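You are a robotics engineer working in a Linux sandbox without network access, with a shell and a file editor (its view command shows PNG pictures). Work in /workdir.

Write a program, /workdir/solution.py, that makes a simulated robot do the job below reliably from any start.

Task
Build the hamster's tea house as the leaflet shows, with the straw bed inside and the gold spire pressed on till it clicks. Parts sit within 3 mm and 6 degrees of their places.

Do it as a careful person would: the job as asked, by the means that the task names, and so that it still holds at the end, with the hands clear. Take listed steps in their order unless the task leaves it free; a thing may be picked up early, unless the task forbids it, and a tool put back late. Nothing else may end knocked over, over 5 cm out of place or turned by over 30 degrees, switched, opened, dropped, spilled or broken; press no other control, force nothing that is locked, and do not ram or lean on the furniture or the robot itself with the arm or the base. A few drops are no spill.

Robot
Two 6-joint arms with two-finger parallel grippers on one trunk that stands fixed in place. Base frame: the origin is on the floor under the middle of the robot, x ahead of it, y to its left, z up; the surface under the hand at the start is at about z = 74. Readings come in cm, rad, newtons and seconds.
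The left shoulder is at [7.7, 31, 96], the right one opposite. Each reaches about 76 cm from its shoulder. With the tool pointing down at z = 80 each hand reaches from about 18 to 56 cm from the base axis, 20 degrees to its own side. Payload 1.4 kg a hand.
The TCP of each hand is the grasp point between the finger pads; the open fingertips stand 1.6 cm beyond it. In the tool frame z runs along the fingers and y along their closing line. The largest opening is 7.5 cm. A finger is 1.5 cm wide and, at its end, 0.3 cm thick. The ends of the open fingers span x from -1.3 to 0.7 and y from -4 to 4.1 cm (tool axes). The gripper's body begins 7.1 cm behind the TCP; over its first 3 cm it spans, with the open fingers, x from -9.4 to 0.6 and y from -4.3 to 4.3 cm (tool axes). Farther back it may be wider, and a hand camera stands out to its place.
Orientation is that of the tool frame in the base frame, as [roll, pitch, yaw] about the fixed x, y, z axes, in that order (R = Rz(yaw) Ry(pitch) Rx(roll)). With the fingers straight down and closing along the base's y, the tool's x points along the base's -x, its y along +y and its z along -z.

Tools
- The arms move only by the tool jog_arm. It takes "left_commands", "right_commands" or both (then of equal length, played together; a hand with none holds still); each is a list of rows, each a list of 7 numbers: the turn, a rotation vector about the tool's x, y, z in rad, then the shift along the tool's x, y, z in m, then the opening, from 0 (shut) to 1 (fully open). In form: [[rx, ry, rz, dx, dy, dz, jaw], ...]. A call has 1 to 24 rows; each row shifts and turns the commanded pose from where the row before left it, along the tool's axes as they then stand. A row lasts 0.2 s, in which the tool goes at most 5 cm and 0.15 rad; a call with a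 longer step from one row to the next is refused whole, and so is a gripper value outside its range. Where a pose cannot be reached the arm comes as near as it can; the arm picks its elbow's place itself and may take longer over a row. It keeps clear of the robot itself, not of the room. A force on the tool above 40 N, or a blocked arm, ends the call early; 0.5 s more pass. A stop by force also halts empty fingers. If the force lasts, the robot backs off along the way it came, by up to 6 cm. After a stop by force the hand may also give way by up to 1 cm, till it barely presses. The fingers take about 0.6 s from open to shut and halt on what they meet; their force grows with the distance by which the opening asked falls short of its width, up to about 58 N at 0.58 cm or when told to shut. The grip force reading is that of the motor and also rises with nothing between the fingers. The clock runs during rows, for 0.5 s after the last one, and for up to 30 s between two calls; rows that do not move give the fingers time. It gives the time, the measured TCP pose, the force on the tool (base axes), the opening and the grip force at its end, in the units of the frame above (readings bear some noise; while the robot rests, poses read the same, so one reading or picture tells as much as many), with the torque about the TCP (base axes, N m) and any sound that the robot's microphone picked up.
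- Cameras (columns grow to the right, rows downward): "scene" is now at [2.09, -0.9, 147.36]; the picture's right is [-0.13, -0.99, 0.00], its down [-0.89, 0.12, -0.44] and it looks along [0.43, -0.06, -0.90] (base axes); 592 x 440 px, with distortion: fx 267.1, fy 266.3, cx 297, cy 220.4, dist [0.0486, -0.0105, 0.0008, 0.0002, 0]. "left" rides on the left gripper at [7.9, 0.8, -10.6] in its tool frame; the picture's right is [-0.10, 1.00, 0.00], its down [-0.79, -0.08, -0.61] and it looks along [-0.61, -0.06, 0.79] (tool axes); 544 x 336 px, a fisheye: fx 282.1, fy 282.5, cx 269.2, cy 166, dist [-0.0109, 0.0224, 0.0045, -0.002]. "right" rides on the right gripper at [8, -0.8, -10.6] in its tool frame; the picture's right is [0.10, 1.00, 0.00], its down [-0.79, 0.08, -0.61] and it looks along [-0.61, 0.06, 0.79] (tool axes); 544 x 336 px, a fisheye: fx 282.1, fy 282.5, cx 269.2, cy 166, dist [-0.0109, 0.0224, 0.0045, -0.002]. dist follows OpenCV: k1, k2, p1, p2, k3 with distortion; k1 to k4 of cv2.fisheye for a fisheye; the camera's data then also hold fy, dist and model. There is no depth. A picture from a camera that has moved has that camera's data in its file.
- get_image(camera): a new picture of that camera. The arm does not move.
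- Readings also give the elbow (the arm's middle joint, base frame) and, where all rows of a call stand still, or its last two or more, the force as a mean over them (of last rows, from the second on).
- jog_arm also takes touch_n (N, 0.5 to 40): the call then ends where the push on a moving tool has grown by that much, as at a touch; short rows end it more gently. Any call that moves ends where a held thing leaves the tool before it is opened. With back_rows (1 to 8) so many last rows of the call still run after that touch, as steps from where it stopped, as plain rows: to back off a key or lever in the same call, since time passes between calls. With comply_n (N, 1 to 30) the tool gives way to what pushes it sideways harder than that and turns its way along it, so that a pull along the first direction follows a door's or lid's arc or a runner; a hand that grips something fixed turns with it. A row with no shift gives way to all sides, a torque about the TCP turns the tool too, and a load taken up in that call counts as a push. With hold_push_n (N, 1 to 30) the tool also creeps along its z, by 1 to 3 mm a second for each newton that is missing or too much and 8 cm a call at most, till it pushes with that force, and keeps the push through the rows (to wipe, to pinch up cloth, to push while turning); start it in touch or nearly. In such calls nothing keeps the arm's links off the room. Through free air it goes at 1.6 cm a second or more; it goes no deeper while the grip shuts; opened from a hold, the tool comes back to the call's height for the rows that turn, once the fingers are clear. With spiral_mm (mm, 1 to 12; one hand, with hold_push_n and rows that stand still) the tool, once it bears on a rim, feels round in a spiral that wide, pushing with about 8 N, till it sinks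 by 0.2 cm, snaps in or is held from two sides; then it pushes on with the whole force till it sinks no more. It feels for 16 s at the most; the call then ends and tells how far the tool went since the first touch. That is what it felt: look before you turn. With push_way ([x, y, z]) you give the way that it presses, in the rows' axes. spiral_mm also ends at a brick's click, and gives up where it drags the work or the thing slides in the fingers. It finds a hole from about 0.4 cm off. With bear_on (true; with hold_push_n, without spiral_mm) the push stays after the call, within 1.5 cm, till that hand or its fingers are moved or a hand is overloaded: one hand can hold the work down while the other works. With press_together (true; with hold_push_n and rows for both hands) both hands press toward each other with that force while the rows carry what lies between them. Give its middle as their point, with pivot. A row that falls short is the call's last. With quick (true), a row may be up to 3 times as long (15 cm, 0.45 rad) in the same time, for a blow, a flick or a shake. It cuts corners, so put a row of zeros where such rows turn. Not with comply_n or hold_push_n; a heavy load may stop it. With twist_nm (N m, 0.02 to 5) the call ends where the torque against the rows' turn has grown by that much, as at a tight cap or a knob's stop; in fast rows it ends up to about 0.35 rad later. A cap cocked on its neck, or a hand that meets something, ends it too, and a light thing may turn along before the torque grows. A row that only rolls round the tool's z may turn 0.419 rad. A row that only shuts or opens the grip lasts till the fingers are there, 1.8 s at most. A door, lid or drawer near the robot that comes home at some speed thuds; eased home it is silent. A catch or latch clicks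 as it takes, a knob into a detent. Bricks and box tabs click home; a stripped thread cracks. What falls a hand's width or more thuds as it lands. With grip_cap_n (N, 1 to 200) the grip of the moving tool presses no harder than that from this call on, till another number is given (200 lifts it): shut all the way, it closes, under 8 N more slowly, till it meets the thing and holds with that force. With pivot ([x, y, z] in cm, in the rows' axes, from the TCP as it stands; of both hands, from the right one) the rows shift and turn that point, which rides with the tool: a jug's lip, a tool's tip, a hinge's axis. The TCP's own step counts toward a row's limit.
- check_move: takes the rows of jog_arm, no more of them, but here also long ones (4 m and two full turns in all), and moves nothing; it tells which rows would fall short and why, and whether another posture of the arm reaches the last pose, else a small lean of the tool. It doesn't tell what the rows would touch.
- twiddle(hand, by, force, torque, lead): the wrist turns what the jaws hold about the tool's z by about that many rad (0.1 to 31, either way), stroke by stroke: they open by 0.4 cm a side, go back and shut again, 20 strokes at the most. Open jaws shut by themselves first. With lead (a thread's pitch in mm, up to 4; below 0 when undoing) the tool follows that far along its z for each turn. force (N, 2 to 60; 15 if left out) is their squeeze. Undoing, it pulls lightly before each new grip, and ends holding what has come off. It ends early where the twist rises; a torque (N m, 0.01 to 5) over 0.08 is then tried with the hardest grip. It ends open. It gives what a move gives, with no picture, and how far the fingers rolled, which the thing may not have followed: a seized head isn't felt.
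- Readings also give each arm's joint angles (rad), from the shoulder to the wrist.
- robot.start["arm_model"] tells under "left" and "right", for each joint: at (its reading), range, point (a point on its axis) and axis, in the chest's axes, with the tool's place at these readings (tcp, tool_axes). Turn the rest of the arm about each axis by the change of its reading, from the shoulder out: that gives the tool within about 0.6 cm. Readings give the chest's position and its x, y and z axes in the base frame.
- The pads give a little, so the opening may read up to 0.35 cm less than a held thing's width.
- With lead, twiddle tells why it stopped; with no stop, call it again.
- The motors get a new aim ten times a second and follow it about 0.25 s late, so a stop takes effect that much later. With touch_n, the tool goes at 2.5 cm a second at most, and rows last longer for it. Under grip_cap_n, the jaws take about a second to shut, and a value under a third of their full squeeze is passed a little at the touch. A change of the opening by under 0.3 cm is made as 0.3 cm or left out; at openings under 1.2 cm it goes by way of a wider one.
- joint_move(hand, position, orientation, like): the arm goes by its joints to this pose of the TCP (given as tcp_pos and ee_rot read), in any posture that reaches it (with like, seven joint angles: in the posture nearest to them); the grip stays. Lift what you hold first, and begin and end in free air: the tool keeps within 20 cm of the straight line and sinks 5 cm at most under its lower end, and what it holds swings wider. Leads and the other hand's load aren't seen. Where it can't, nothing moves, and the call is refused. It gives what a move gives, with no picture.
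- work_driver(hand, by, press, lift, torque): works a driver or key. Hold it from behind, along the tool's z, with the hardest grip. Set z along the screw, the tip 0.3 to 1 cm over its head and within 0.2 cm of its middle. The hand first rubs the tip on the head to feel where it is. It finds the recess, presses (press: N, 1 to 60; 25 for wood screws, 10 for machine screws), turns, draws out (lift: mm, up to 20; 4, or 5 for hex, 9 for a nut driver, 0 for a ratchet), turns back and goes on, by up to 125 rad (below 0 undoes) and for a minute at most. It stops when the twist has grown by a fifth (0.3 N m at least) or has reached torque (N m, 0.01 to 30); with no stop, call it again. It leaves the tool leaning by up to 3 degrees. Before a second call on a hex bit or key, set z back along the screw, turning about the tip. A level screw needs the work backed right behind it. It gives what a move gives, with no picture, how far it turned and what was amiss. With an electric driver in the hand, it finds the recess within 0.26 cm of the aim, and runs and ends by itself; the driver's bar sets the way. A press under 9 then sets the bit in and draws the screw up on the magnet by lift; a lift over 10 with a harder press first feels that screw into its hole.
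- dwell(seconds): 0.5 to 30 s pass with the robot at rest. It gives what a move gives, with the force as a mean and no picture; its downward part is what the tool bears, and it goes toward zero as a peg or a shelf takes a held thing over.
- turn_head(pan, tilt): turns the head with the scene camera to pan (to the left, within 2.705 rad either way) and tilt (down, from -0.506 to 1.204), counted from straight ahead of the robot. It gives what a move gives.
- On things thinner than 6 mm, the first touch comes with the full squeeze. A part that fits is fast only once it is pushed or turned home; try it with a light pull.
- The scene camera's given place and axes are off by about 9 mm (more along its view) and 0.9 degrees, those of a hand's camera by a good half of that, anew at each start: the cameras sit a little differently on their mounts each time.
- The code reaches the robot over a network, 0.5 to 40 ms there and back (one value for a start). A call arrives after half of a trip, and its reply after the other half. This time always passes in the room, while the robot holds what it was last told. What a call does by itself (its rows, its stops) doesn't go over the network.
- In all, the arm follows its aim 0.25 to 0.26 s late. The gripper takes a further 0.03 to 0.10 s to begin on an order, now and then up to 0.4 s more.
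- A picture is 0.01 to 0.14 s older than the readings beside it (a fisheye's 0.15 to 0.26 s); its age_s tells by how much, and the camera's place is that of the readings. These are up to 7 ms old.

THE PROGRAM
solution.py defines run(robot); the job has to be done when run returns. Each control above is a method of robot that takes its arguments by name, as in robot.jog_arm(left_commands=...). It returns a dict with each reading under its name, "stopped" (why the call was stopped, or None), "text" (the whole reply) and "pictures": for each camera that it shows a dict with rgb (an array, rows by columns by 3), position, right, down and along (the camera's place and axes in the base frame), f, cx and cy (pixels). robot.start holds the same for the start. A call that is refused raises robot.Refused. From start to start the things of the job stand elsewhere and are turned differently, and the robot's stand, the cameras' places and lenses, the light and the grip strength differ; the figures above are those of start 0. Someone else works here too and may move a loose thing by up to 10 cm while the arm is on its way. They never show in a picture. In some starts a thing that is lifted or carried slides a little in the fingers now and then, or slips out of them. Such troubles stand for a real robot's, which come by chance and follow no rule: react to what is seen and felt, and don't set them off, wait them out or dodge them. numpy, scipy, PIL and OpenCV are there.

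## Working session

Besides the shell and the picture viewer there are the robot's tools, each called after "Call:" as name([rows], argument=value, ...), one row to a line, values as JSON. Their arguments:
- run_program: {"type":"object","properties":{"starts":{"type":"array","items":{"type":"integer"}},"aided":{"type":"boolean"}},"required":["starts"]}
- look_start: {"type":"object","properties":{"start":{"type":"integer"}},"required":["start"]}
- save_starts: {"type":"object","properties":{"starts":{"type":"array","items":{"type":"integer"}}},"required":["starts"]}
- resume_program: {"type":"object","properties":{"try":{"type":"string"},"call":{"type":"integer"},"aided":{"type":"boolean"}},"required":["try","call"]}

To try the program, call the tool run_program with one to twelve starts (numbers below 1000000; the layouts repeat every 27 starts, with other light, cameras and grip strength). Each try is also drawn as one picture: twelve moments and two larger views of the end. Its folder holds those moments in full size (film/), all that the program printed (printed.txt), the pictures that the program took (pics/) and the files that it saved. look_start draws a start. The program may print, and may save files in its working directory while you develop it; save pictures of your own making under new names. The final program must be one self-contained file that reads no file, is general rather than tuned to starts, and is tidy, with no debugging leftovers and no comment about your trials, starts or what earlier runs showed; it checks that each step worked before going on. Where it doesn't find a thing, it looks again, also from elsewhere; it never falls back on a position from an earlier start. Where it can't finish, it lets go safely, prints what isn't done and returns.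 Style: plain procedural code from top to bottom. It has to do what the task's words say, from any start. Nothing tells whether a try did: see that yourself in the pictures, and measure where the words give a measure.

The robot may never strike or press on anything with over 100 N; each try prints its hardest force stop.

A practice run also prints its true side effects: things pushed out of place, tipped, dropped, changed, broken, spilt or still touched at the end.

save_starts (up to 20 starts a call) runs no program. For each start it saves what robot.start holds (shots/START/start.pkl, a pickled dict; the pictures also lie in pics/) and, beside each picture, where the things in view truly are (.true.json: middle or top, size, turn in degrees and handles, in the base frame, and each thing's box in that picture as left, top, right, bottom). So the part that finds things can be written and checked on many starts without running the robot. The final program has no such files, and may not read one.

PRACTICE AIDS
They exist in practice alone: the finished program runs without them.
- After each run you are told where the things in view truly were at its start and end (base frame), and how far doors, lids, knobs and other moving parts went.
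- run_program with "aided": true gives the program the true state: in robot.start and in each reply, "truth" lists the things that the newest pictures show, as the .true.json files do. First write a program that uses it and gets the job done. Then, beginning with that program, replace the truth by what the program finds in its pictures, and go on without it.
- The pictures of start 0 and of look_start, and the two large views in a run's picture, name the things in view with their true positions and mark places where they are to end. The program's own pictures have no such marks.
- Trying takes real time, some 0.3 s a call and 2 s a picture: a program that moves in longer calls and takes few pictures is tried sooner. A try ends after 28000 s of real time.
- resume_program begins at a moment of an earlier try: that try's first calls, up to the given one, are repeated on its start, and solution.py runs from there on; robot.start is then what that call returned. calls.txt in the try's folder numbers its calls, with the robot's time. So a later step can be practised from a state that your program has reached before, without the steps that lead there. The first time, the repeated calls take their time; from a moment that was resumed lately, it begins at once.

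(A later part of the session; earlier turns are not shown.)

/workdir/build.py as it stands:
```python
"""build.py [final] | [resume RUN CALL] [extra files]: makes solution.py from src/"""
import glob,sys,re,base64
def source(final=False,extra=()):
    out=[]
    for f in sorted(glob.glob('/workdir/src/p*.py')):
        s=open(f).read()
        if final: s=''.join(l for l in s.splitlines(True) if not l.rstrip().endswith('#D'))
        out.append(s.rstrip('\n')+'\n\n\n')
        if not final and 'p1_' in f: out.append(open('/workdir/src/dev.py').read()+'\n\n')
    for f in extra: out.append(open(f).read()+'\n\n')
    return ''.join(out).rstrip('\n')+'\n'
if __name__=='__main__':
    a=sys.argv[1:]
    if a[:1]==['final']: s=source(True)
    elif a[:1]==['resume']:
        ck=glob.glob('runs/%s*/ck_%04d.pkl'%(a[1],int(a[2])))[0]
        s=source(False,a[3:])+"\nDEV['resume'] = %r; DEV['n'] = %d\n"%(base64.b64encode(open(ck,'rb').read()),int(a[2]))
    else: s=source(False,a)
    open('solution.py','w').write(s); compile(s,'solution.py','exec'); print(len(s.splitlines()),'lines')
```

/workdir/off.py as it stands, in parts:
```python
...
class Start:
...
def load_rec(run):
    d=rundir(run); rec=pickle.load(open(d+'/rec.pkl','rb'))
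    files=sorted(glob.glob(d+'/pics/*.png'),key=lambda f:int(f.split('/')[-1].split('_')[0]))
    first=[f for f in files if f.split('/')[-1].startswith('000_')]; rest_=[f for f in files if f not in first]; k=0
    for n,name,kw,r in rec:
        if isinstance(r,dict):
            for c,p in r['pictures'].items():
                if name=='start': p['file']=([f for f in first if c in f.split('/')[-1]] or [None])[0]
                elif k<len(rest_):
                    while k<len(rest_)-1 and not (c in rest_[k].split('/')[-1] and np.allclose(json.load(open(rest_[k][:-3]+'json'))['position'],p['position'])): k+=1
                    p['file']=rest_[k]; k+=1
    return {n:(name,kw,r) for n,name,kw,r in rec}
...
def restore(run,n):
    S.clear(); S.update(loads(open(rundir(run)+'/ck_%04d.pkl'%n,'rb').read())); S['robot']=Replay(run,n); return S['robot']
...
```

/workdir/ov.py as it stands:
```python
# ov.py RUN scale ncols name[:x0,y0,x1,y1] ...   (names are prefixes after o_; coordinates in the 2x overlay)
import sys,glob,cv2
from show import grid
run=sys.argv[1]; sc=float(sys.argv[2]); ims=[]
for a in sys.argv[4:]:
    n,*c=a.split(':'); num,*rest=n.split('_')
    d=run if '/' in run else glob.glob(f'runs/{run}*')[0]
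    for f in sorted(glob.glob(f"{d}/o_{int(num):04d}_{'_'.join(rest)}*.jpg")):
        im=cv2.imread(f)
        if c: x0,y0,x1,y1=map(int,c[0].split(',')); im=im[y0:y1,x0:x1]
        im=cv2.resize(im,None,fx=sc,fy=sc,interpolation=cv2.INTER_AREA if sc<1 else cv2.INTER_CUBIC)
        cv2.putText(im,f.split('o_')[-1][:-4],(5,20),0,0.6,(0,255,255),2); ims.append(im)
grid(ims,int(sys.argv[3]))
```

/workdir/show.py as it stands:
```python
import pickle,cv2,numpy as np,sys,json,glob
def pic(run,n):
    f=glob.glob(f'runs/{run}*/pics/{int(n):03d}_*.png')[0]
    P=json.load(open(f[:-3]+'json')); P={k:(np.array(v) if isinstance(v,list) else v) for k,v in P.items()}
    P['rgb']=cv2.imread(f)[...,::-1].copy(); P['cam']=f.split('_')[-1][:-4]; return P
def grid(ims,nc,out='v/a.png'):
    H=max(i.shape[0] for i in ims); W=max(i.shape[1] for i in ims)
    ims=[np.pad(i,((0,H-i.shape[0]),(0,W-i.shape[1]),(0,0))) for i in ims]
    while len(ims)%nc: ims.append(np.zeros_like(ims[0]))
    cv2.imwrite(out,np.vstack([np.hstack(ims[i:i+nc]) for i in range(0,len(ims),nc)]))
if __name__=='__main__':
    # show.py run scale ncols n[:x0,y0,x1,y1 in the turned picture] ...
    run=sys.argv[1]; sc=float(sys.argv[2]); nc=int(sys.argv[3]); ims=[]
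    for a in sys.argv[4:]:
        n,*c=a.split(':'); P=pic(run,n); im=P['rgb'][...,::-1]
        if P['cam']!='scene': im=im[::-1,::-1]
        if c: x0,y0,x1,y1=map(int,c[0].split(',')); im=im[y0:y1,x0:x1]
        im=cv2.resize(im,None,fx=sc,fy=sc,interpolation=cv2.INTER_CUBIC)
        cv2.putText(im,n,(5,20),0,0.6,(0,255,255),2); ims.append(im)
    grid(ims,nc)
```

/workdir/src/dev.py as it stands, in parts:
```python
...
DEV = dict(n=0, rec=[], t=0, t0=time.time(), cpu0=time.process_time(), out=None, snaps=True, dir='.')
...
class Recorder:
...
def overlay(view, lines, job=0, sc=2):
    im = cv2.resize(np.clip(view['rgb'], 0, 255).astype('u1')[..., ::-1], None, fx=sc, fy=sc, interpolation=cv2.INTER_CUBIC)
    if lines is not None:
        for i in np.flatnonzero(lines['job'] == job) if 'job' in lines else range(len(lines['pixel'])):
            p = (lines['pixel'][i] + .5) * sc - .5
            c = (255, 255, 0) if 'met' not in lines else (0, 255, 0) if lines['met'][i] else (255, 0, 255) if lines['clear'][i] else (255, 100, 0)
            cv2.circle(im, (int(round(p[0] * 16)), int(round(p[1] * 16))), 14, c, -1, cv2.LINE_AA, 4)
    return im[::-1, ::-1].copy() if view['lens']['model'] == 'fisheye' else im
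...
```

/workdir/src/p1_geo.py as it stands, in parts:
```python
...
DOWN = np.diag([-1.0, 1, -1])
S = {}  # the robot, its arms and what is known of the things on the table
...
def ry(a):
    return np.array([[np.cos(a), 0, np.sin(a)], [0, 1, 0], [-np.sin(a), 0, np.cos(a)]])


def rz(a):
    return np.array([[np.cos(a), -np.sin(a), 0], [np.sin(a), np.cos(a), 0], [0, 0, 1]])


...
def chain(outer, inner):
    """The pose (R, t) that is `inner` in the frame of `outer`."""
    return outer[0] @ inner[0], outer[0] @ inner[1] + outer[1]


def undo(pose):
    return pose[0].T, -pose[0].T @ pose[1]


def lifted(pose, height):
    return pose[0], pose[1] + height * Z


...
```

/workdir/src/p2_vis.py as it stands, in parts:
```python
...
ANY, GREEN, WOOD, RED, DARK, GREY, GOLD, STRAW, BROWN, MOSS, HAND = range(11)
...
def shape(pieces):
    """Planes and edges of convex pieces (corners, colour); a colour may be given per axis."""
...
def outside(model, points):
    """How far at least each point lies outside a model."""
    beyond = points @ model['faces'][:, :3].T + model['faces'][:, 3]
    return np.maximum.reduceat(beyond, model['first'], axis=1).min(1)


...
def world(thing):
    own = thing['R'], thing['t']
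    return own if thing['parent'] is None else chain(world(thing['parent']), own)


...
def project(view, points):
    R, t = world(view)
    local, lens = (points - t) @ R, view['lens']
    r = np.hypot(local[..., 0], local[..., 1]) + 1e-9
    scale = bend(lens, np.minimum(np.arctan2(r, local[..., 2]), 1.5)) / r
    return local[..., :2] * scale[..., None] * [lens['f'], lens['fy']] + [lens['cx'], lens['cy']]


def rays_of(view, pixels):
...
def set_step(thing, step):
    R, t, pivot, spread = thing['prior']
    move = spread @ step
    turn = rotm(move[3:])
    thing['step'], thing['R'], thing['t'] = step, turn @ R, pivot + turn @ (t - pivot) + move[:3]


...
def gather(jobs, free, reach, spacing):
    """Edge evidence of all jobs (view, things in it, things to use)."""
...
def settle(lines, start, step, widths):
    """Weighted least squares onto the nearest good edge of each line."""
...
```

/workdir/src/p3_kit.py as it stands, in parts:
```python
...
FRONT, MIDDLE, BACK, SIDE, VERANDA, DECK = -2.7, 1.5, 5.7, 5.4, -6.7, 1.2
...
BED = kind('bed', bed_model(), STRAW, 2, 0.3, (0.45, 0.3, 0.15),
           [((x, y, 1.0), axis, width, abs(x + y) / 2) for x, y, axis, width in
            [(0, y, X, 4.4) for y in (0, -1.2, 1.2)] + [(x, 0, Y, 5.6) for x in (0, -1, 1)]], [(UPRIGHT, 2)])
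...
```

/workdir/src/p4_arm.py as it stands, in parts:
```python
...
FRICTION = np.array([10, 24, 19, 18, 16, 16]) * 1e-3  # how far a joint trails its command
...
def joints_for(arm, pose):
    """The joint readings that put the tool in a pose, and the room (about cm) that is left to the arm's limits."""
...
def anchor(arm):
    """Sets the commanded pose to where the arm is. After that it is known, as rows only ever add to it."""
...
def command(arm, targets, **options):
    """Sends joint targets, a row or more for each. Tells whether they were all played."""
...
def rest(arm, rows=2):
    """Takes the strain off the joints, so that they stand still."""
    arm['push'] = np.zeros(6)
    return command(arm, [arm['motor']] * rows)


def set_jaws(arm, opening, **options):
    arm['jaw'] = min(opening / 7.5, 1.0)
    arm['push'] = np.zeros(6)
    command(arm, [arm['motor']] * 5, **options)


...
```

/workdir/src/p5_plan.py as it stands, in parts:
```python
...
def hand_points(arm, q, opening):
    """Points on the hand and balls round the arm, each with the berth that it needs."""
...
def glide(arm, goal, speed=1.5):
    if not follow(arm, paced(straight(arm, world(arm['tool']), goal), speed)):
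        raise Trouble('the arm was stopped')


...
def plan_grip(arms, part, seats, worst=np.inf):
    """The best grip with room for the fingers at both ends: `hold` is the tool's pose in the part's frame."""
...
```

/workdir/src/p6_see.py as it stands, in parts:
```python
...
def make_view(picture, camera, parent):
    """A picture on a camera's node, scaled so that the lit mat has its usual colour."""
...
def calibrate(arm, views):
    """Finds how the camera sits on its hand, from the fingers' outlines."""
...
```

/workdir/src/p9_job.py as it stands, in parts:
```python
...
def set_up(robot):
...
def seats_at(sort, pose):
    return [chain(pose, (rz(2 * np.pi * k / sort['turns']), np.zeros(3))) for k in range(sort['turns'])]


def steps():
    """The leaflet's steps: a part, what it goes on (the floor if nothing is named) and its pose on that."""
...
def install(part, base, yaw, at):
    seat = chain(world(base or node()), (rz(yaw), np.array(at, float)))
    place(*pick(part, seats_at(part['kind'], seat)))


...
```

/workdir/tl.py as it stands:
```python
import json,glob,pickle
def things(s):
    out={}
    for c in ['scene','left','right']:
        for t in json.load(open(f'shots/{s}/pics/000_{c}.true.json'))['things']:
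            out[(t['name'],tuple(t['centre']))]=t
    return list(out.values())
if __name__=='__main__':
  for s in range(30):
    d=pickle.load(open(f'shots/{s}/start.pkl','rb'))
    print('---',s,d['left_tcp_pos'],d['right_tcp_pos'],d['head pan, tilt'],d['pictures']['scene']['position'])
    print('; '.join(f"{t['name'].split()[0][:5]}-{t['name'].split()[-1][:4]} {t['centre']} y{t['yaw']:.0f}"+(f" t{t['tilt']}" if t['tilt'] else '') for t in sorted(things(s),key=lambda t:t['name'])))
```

View /workdir/v/a.png

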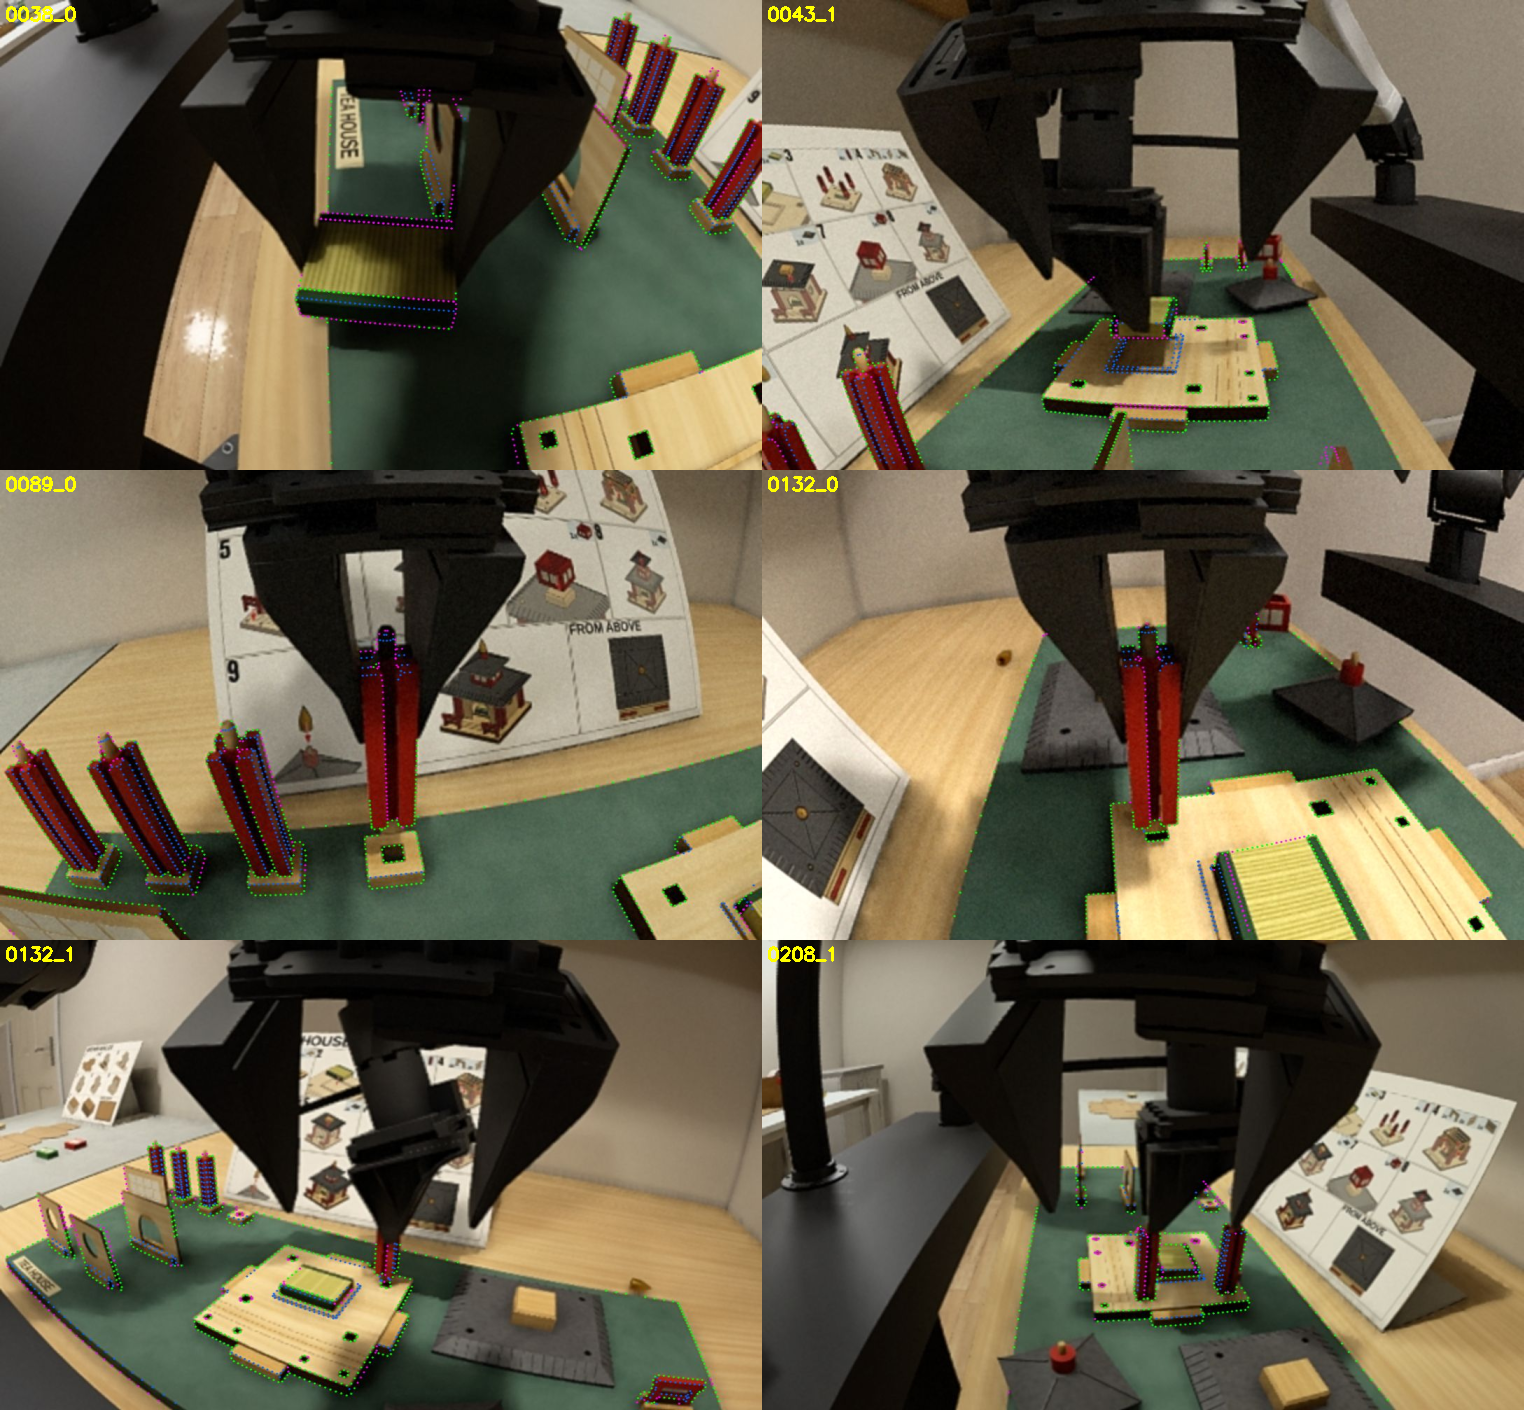

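```bash
cd /workdir && cat > x3.py <<'E'
def run(robot):
    robot = Recorder(robot); set_up(robot); rng = np.random.default_rng(1); out = []
    arm = S['arms'][0]; anchor(arm); set_jaws(arm, 7.5)
    home = (ry(-0.2) @ rz(-0.6) @ DOWN, np.array([-6, 10, 18.]))
    for mode in ('pulse', 'step', 'dither', 'dither2'):
        glide(arm, lifted(home, 2)); glide(arm, home); rest(arm); q0 = arm['motor'].copy()
        for k in range(70 if mode in('pulse',) else 40):
            m = arm['motor'].copy()
            sg = np.where(rng.random(6) < 0.5 + np.clip((q0 - m) * 12, -.45, .45), 1, -1)
            if mode == 'pulse':
                a = sg * FRICTION * rng.uniform(1.0, 2.6, 6); T = [m + a, m]
            elif mode == 'step':
                a = sg * FRICTION * rng.uniform(0.6, 1.7, 6); T = [m + a, m + a, m + a, m, m]
            elif mode == 'dither':
                a = sg * rng.uniform(0, 0.012, 6); T = [m + a + sg * FRICTION * f for f in (2.2, -2.2, 2, -1.8, 1.6, -1.4, 1.2, -1, 0)]
            else:
                a = sg * rng.uniform(0, 0.012, 6); T = [m + a + sg * FRICTION * f for f in (-2, -2, -1, 0, .5, .8, .9, .9, .9, 0)]
            command(arm, T); out.append((mode, a, arm['motor'] - m, m))
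    pickle.dump(out, open('pulse.pkl', 'wb'))
E
python3 build.py x3.py
```

```text
1609 lines
```

Call:
run_program(starts=[3,5])

```text
start 3: the program ran to its end; ended at 375 s after 205 calls; force stops 0; side effects: none; picture: runs/013_start3/film.png
truly, at the start (base frame, cm): straw bed block middle [31.1, 2.4, 75.8], turned -162.0 degrees; grooved corner post middle [59.1, 19.0, 80.3], turned -90.0 degrees; grooved corner post middle [59.1, 24.8, 80.3], turned -90.0 degrees; grooved corner post middle [59.1, 30.6, 80.3], turned -90.0 degrees; grooved corner post middle [59.1, 36.4, 80.3], turned -90.0 degrees; paper-paned wall middle [52.5, 31.0, 79.2], turned -90.0 degrees; round-window wall middle [39.1, 23.5, 79.2], turned -90.0 degrees; round-window wall middle [39.1, 34.5, 79.2], turned -90.0 degrees; doorway wall middle [46.5, 22.5, 79.2], turned -90.0 degrees; wide lower roof middle [53.5, -19.0, 77.1], turned -90.0 degrees; red upper storey middle [42.5, -40.0, 76.9], turned -72.0 degrees; pointed top roof middle [35.2, -17.4, 78.2], turned -180.0 degrees; veranda railing middle [44.8, -31.5, 77.5], turned -90.0 degrees; veranda railing middle [39.3, -31.5, 77.5], turned -90.0 degrees; gold roof spire middle [49.8, -31.5, 76.4], turned -72.0 degrees; tea house floor middle [47.3, 1.0, 76.4], turned -90.0 degrees
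truly, at the end (base frame, cm): straw bed block middle [31.1, 2.4, 75.8], turned -162.0 degrees; grooved corner post middle [59.1, 30.6, 80.3], turned -90.0 degrees; grooved corner post middle [59.1, 36.4, 80.3], turned -90.0 degrees; paper-paned wall middle [52.5, 31.0, 79.2], turned -90.0 degrees; round-window wall middle [39.1, 23.5, 79.2], turned -90.0 degrees; round-window wall middle [39.1, 34.5, 79.2], turned -90.0 degrees; doorway wall middle [46.5, 22.5, 79.2], turned -90.0 degrees; wide lower roof middle [53.5, -19.0, 77.1], turned -90.0 degrees; red upper storey middle [42.5, -40.0, 76.9], turned -72.0 degrees; pointed top roof middle [35.2, -17.4, 78.2], turned -180.0 degrees; veranda railing middle [44.8, -31.5, 77.5], turned -90.0 degrees; veranda railing middle [39.3, -31.5, 77.5], turned -90.0 degrees; gold roof spire middle [49.8, -31.5, 76.4], turned -72.0 degrees; tea house floor middle [47.3, 1.0, 76.4], turned -90.0 degrees; tea house kit board middle [47.3, 1.0, 75.4], turned -90.0 degrees; tea house leaflet middle [78.0, -1.8, 87.3], turned -102.0 degrees

start 5: the program crashed; ended at 10 s after 5 calls; force stops 0; side effects: none; picture: runs/013_start5/film.png
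truly, at the start (base frame, cm): straw bed block middle [27.4, 20.8, 76.3], turned -70.0 degrees; grooved corner post middle [54.1, 24.0, 80.3], turned -90.0 degrees; grooved corner post middle [54.1, 29.8, 80.3], turned -90.0 degrees; grooved corner post middle [54.1, 35.6, 80.3], turned -90.0 degrees; grooved corner post middle [54.1, 41.4, 80.3], turned -90.0 degrees; paper-paned wall middle [47.5, 36.0, 79.2], turned -90.0 degrees; round-window wall middle [34.1, 28.5, 79.2], turned -90.0 degrees; round-window wall middle [34.1, 39.5, 79.2], turned -90.0 degrees; doorway wall middle [41.5, 27.5, 79.2], turned -90.0 degrees; wide lower roof middle [48.5, -14.0, 77.1], turned -90.0 degrees; red upper storey middle [46.2, -31.8, 77.5], turned 0.0 degrees; pointed top roof middle [27.9, -11.7, 78.2], turned -103.0 degrees; veranda railing middle [39.8, -26.5, 77.5], turned -90.0 degrees; veranda railing middle [34.3, -26.5, 77.5], turned -90.0 degrees; gold roof spire middle [32.7, -36.0, 74.7], turned -80.0 degrees; tea house floor middle [42.3, 6.0, 76.4], turned -90.0 degrees
truly, at the end (base frame, cm): straw bed block middle [27.4, 20.8, 76.3], turned -70.0 degrees; grooved corner post middle [54.1, 24.0, 80.3], turned -90.0 degrees; grooved corner post middle [54.1, 29.8, 80.3], turned -90.0 degrees; grooved corner post middle [54.1, 35.6, 80.3], turned -90.0 degrees; grooved corner post middle [54.1, 41.4, 80.3], turned -90.0 degrees; paper-paned wall middle [47.5, 36.0, 79.2], turned -90.0 degrees; round-window wall middle [34.1, 28.5, 79.2], turned -90.0 degrees; round-window wall middle [34.1, 39.5, 79.2], turned -90.0 degrees; doorway wall middle [41.5, 27.5, 79.2], turned -90.0 degrees; wide lower roof middle [48.5, -14.0, 77.1], turned -90.0 degrees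; red upper storey middle [46.2, -31.8, 77.5], turned 0.0 degrees; pointed top roof middle [27.9, -11.7, 78.2], turned -103.0 degrees; veranda railing middle [39.8, -26.5, 77.5], turned -90.0 degrees; veranda railing middle [34.3, -26.5, 77.5], turned -90.0 degrees; gold roof spire middle [32.7, -36.0, 74.7], turned -80.0 degrees; tea house floor middle [42.3, 6.0, 76.4], turned -90.0 degrees
Traceback (most recent call last):
  File "solution.py", line 1596, in run
    glide(arm, lifted(home, 2)); glide(arm, home); rest(arm); q0 = arm['motor'].copy()
    ~~~~~^^^^^^^^^^^^^^^^^^^^^^
  File "solution.py", line 923, in glide
    raise Trouble('the arm was stopped')
<run_path>.Trouble: the arm was stopped
```

```bash
cd /workdir && cat runs/013_start5/log.txt | cut -c1-400; cat > plot.py <<'E'
import numpy as np,cv2
def scatter(x,y,xr,yr,title,W=250,H=230,col=None,step=10):
    im=np.full((H,W,3),255,'u1'); f=lambda a,b:(int((a-xr[0])/(xr[1]-xr[0])*W),int(H-(b-yr[0])/(yr[1]-yr[0])*H))
    for v in np.arange(np.ceil(xr[0]/step)*step,xr[1],step): cv2.line(im,f(v,yr[0]),f(v,yr[1]),(150,)*3 if v==0 else (225,)*3)
    for v in np.arange(np.ceil(yr[0]/step)*step,yr[1],step): cv2.line(im,f(xr[0],v),f(xr[1],v),(150,)*3 if v==0 else (225,)*3)
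    for i,(a,b) in enumerate(zip(x,y)): cv2.circle(im,f(a,b),2,(200,0,0) if col is None else col[i],-1)
    cv2.putText(im,title,(3,14),0,.45,(0,0,0),1); cv2.rectangle(im,(0,0),(W-1,H-1),0); return im
E
python3 - <<'E'
import pickle,numpy as np
from plot import *
from show import grid
o=pickle.load(open('runs/013_start3/pulse.pkl','rb')); ims=[]
for mode in('pulse','step','dither','dither2'):
    A=np.array([x[1] for x in o if x[0]==mode])*1e3; D=np.array([x[2] for x in o if x[0]==mode])*1e3
    for j in range(6):
        r=np.abs(A[:,j]).max()*1.1
        ims.append(scatter(A[:,j],D[:,j],(-r,r),(-30,30),f'{mode} J{j+1}'))
grid(ims,6)
E
```

```text
[4] STOP left None ['left hand out of reach, approached as far as the arm can: row 6 (row 6: the arm would meet the other arm; short by 1.0 cm and 0.017 rad)']
```

View /workdir/v/a.png

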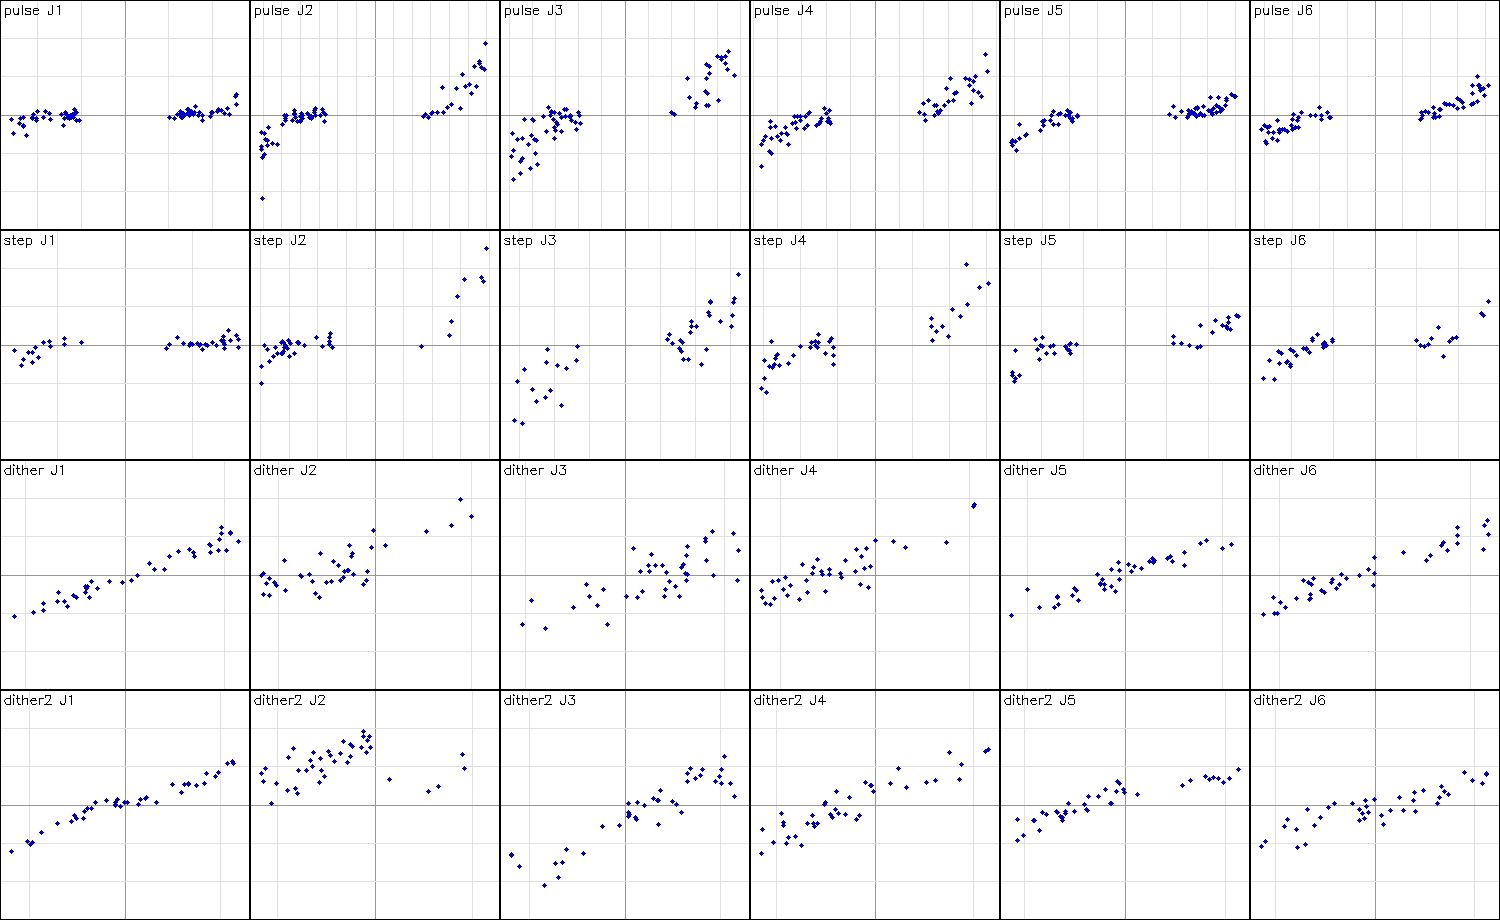

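```bash
cd /workdir && python3 ov.py 012 0.75 2 27 38 ; cat > t5.py <<'E'
from off import *
restore('012',22); arm=S['arms'][1]; bed=S['parts']['bed'][0]
plan=plan_grip(S['arms'],bed,seats_at(BED,(np.eye(3),np.array([MIDDLE,0,DECK]))))
w=S['parts']['windows'][0]
for h in(0,1,2,4,6):
    pts,berth=hand_points(arm,joints_for(arm,lifted(chain(world(bed),plan['hold']),h))[0],7.5)
    d=outside(w['model'],pts-w['t']); i=(d-berth).argmin(); print(h,d[i],berth[i],pts[i])
E
python3 t5.py
```

```text
0 0.7628768172530851 0.392 [-7.85 18.31  7.86]
1 1.6391820599406928 0.392 [-8.03 17.21  8.72]
2 1.8699625998825113 0.33182222222222224 [-8.07 16.98  8.93]
4 2.533351508687622 0.20666666666666664 [-8.18 16.32  9.26]
6 3.030893189990105 0.1128 [-8.27 15.82 10.01]
```

View /workdir/v/a.png

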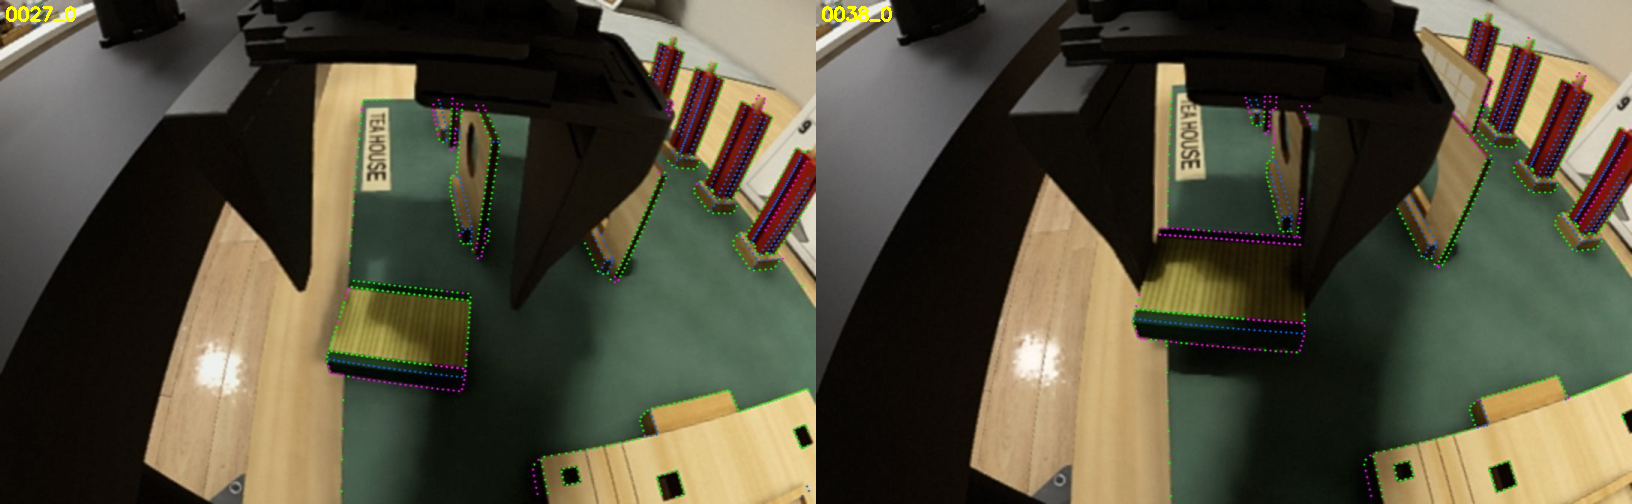

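```bash
cd /workdir && cat >> off.py <<'E'
import types
def replay(run,n,stop,fn):
    """replays fn from checkpoint n; gives (views,lines) of the snap at call `stop`"""
    restore(run,n); got={}
    class Done(Exception): pass
    def sn(views,lines,label=''):
        if DEV['n']>=stop: got.update(views=views,lines=lines); raise Done
    g=globals(); old=g['snap']; g['snap']=sn
    try: fn()
    except Done: pass
    g['snap']=old
    return got['views'],got['lines']
def wire(im,view,things,sc,col=(0,255,255)):
    for th in things:
        R,t=world(th); m=th['model']
        for a,b in m['points'][m['edges']]:
            p=(project(view,np.linspace(a,b,6)@R.T+t)+.5)*sc-.5
            if view['lens']['model']=='fisheye': p=np.array(im.shape[1::-1])-1-p
            cv2.polylines(im,[np.round(p*16).astype('i4')],False,col,1,cv2.LINE_AA,4)
    return im
def nextstep(): install(*steps()[S['next']])
E
cat > t6.py <<'E'
from off import *
ims=[]
for ck,n,c in ((74,132,(300,0,1000,700)),(22,43,(400,0,1100,700)),(158,176,(450,0,1150,700))):
    V,L=replay('012',ck,n,nextstep); v=V[1]; arm=[a for a in S['arms'] if a['held'] is not None][0]
    v['rgb']=255*(np.clip(v['rgb'],0,255)/255)**.5
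    im=overlay(v,None,sc=3); ims.append(im[c[1]:c[3],c[0]:c[2]].copy()); wire(im,v,arm['fingers']+arm['body'],3); ims.append(im[c[1]:c[3],c[0]:c[2]])
grid([cv2.resize(i,None,fx=.75,fy=.75,interpolation=cv2.INTER_AREA) for i in ims[0::2]+ims[1::2]],3)
E
python3 t6.py
```

```text
(no output)
```

View /workdir/v/a.png

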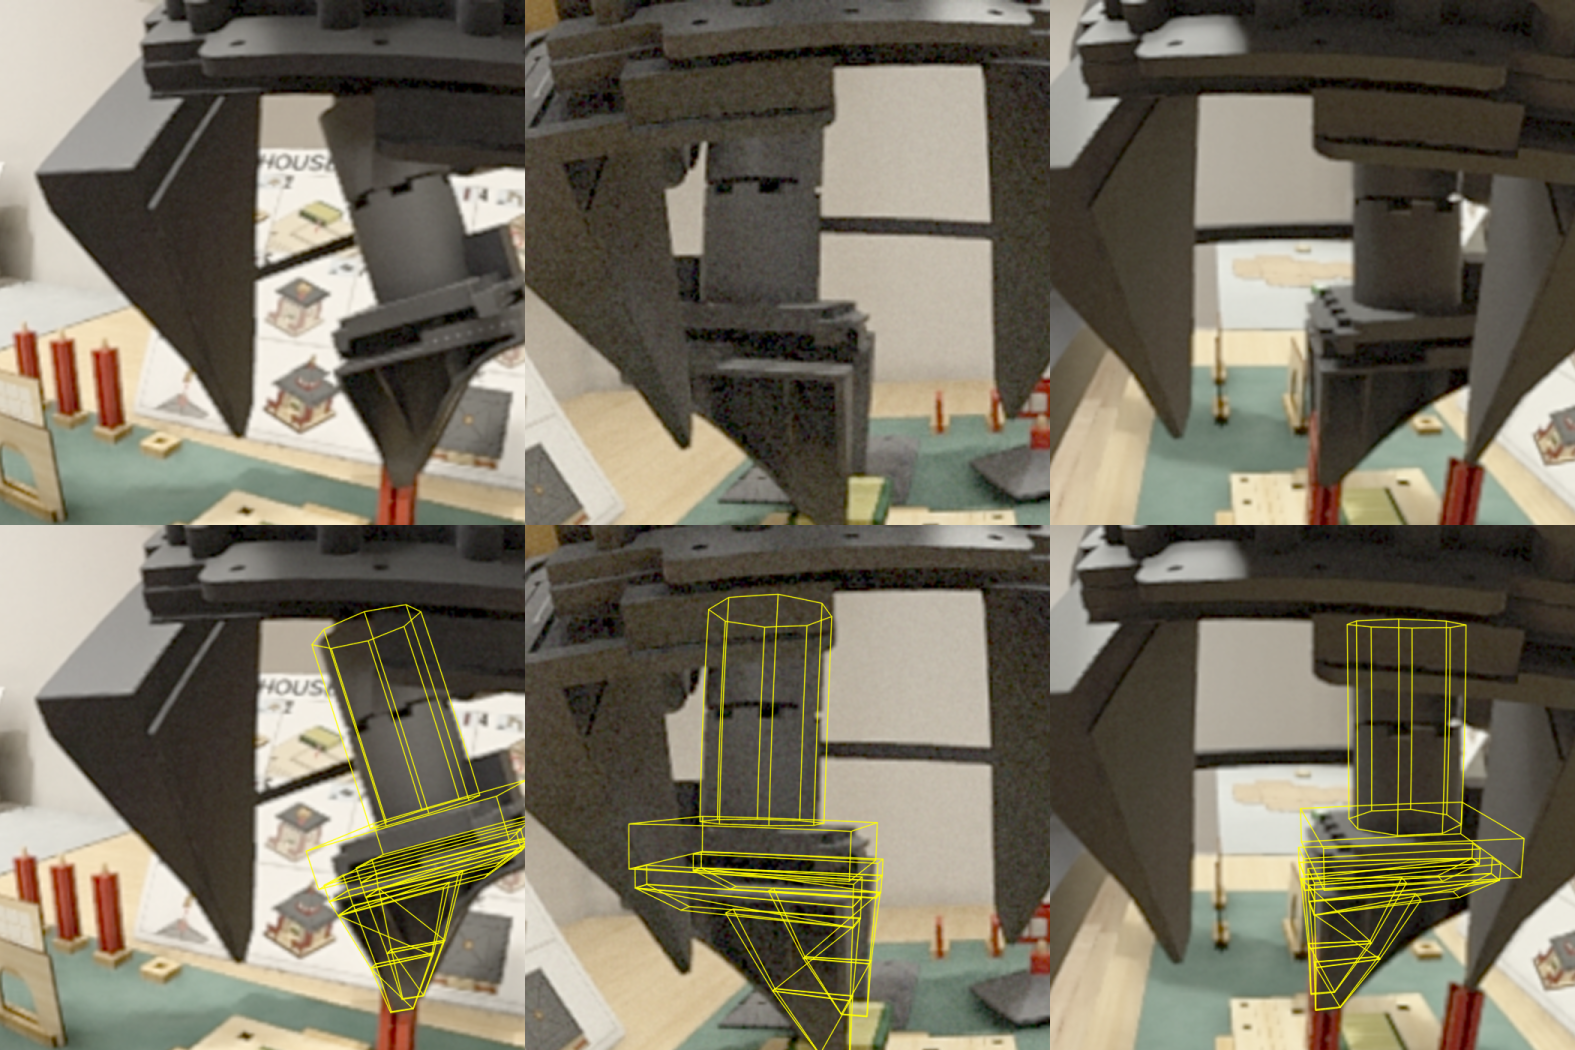

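```bash
cd /workdir && cat > t6.py <<'E'
from off import *
for ck,n,x0,P in ((158,176,450,[(280,484),(296,478),(320,447),(350,418),(380,400),(418,385)]),(22,43,400,[(168,410),(200,432),(230,462),(260,505)]),(74,132,300,[(418,480),(437,440),(455,405),(480,368),(500,350)])):
    V,L=replay('012',ck,n,nextstep); v=V[1]; arm=[a for a in S['arms'] if a['held'] is not None][0]
    P=np.array(P)/.75+[x0,0]; P=np.array([543,335])-((P+.5)/3-.5)
    R,t=undo(world(arm['tool'])); e=R@world(v)[1]+t; d=rays_of(v,P)@R.T
    for y in (arm['gap']/2,-arm['gap']/2): print(n,round(y,1),e.round(0),[(e+dd*(y-e[1])/dd[1])[[0,2]].round(2).tolist() for dd in d])
E
python3 t6.py
```

```text
176 0.9 [  5. -31. -17.] [[-0.42, 2.69], [-1.39, 2.38], [-2.83, 0.45], [-4.59, -1.25], [-6.38, -2.23], [-8.7, -2.99]]
176 -0.9 [  5. -31. -17.] [[-0.14, 1.64], [-1.06, 1.35], [-2.42, -0.48], [-4.09, -2.09], [-5.77, -3.01], [-7.97, -3.72]]
43 2.8 [  5.  29. -10.] [[-6.81, -3.56], [-5.23, -2.66], [-3.78, -1.38], [-2.35, 0.56]]
43 -2.8 [  5.  29. -10.] [[-9.21, -2.16], [-7.3, -1.07], [-5.55, 0.48], [-3.81, 2.82]]
132 0.9 [-16. -31. -10.] [[-0.21, 2.08], [-2.12, -0.14], [-3.77, -1.94], [-5.75, -3.65], [-7.1, -4.36]]
132 -0.9 [-16. -31. -10.] [[-1.05, 1.42], [-2.85, -0.68], [-4.41, -2.38], [-6.29, -4.0], [-7.56, -4.67]]
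```

```bash
cd /workdir && cat >> off.py <<'E'
def pts(make,g): return np.vstack([c for c,_ in make(g)])
def bundle(G,jobs,free,keys,reach=4,sig=.3,spacing=3):
    allth={id(t):t for j in jobs for t in j[1]}.values()
    L=gather(jobs,free,reach,spacing); cols=np.zeros((len(L['job']),len(keys))); cache={}
    for j,(v,things,wanted) in enumerate(jobs):
        for k,th in enumerate(things):
            m=(L['job']==j)&(L['number']==k)
            if not m.any() or 'make' not in th: continue
            if id(th['make']) not in cache:
                p0=pts(th['make'],G); cache[id(th['make'])]=[(pts(th['make'],{**G,key:G[key]+.01})-p0)/.01 for key in keys]
            e=th['model']['edges'][L['edge'][m]]; s=L['share'][m][:,None]; R=world(th)[0]
            for c,d in enumerate(cache[id(th['make'])]):
                if not d.any(): continue
                D=(d[e[:,0]]*(1-s)+d[e[:,1]]*s)@R.T
                cols[m,c]=((project(v,L['point'][m]+1e-3*D)-L['pixel'][m])*L['normal'][m]).sum(1)*1e3*sig
    L['slopes']=np.hstack([L['slopes'],cols])
    start=np.concatenate([t['step'] for t in free]+[np.zeros(len(keys))])
    step,firm=settle(L,start,np.zeros_like(start),(reach/2,reach/3,reach/3,reach/4))
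    for k,t in enumerate(free): set_step(t,(start+step)[6*k:6*k+6])
    sd=np.sqrt(np.diag(np.linalg.inv(firm)))[6*len(free):]*sig
    for c,key in enumerate(keys): G[key]+=step[6*len(free)+c]*sig
    remake(G,allth)
    print('met',L['met'][L['clear']].mean().round(3),'rms',L['miss'][L['met']].std().round(3),' '.join('%s=%.2f(%.2f)'%(k,G[k],e) for k,e in zip(keys,sd)))
    return L
def remake(G,things):
    sh={}
    for th in things:
        if 'make' in th:
            if id(th['make']) not in sh: sh[id(th['make'])]=shape(th['make'](G))
            th['model']=sh[id(th['make'])]
E
cat > b3.py <<'E'
from off import *
G=dict(end=1.55,t0=.12,f0=.7,b0=-.7,t1=.68,f1=.7,b1=-3.3,b2=-5.8,t3=1.95,f3=.87,b3=-9.0,z3=-4.93)
def maker(side):
    def make(g):
        k=(3-1.41)/(-g['z3']-1.41)
        lv=[(g['f0'],g['b0'],g['t0'],g['end']),(g['f1'],g['b1'],g['t1'],-1.41),(g['f1']+k*(g['f3']-g['f1']),g['b2'],g['t1']+k*(g['t3']-g['t1']),-3),(g['f3'],g['b3'],g['t3'],g['z3'])]
        sec=[[[x,0,z],[b,0,z],[x,side*t,z],[b,side*t/2,z]] for x,b,t,z in lv]
        return [(np.array(a+b),HAND) for a,b in zip(sec,sec[1:])]
    return make
M=[maker(-1),maker(1)]; jobs=[];free=[]
for s in range(0,40):
    r=Start(s); set_up(r)
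    for arm in S['arms']:
        v=make_view(r.start['pictures'][arm['name']],arm['name'],arm['eye']); m=v['maps']; v['maps']={HAND:m[HAND].copy()}
        for f,mk in zip(arm['fingers'],M): f['make']=mk
        remake(G,arm['fingers']); calibrate(arm,[v]); jobs.append((v,arm['fingers']+arm['body'],arm['fingers'])); free.append(arm['eye'])
def rep():
    D=np.array([e['prior'][3]@e['step'] for e in free])*[1,1,1,57,57,57]
    for k in(0,1): print('mean',D[k::2].mean(0),'sd',D[k::2].std(0))
rep()
for i in range(4): L=bundle(G,jobs,free,list(G),5 if i<2 else 3,spacing=6)
rep()
grid([overlay(jobs[j][0],L,j)[:450,150:950] for j in (0,1,2,3)],2)
E
python3 b3.py
```

```text
mean [-0.03  0.04  0.01 -0.18  0.23  0.26] sd [0.34 0.32 0.39 0.27 0.3  0.22]
mean [-0.23  0.04  0.18 -0.03  0.34  0.13] sd [0.4  0.26 0.56 0.32 0.24 0.23]
met 0.832 rms 0.296 end=1.70(0.03) t0=0.25(0.01) f0=0.50(0.05) b0=-0.77(0.05) t1=0.65(0.01) f1=0.72(0.05) b1=-2.93(0.05) b2=-2.83(0.09) t3=1.83(0.10) f3=0.99(0.05) b3=-9.00(0.30) z3=-4.95(0.28)
met 0.831 rms 0.275 end=1.58(0.02) t0=0.27(0.01) f0=0.55(0.05) b0=-0.66(0.05) t1=0.65(0.01) f1=0.74(0.05) b1=-2.90(0.05) b2=-3.50(0.05) t3=1.85(0.01) f3=1.07(0.05) b3=-7.81(0.24) z3=-5.21(0.04)
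met 0.889 rms 0.272 end=1.54(0.02) t0=0.27(0.01) f0=0.51(0.05) b0=-0.70(0.05) t1=0.64(0.01) f1=0.71(0.05) b1=-2.86(0.05) b2=-3.77(0.05) t3=1.88(0.01) f3=1.06(0.05) b3=-5.55(0.16) z3=-5.34(0.03)
met 0.893 rms 0.245 end=1.52(0.02) t0=0.27(0.01) f0=0.55(0.05) b0=-0.66(0.05) t1=0.63(0.01) f1=0.74(0.05) b1=-2.80(0.05) b2=-3.75(0.05) t3=1.87(0.01) f3=1.09(0.05) b3=-5.42(0.07) z3=-5.33(0.03)
mean [ 0.07 -0.03 -0.14 -0.36 -0.01  0.07] sd [0.35 0.32 0.4  0.27 0.29 0.25]
mean [-0.09  0.02 -0.03  0.13 -0.05 -0.08] sd [0.4  0.26 0.57 0.31 0.31 0.23]
```

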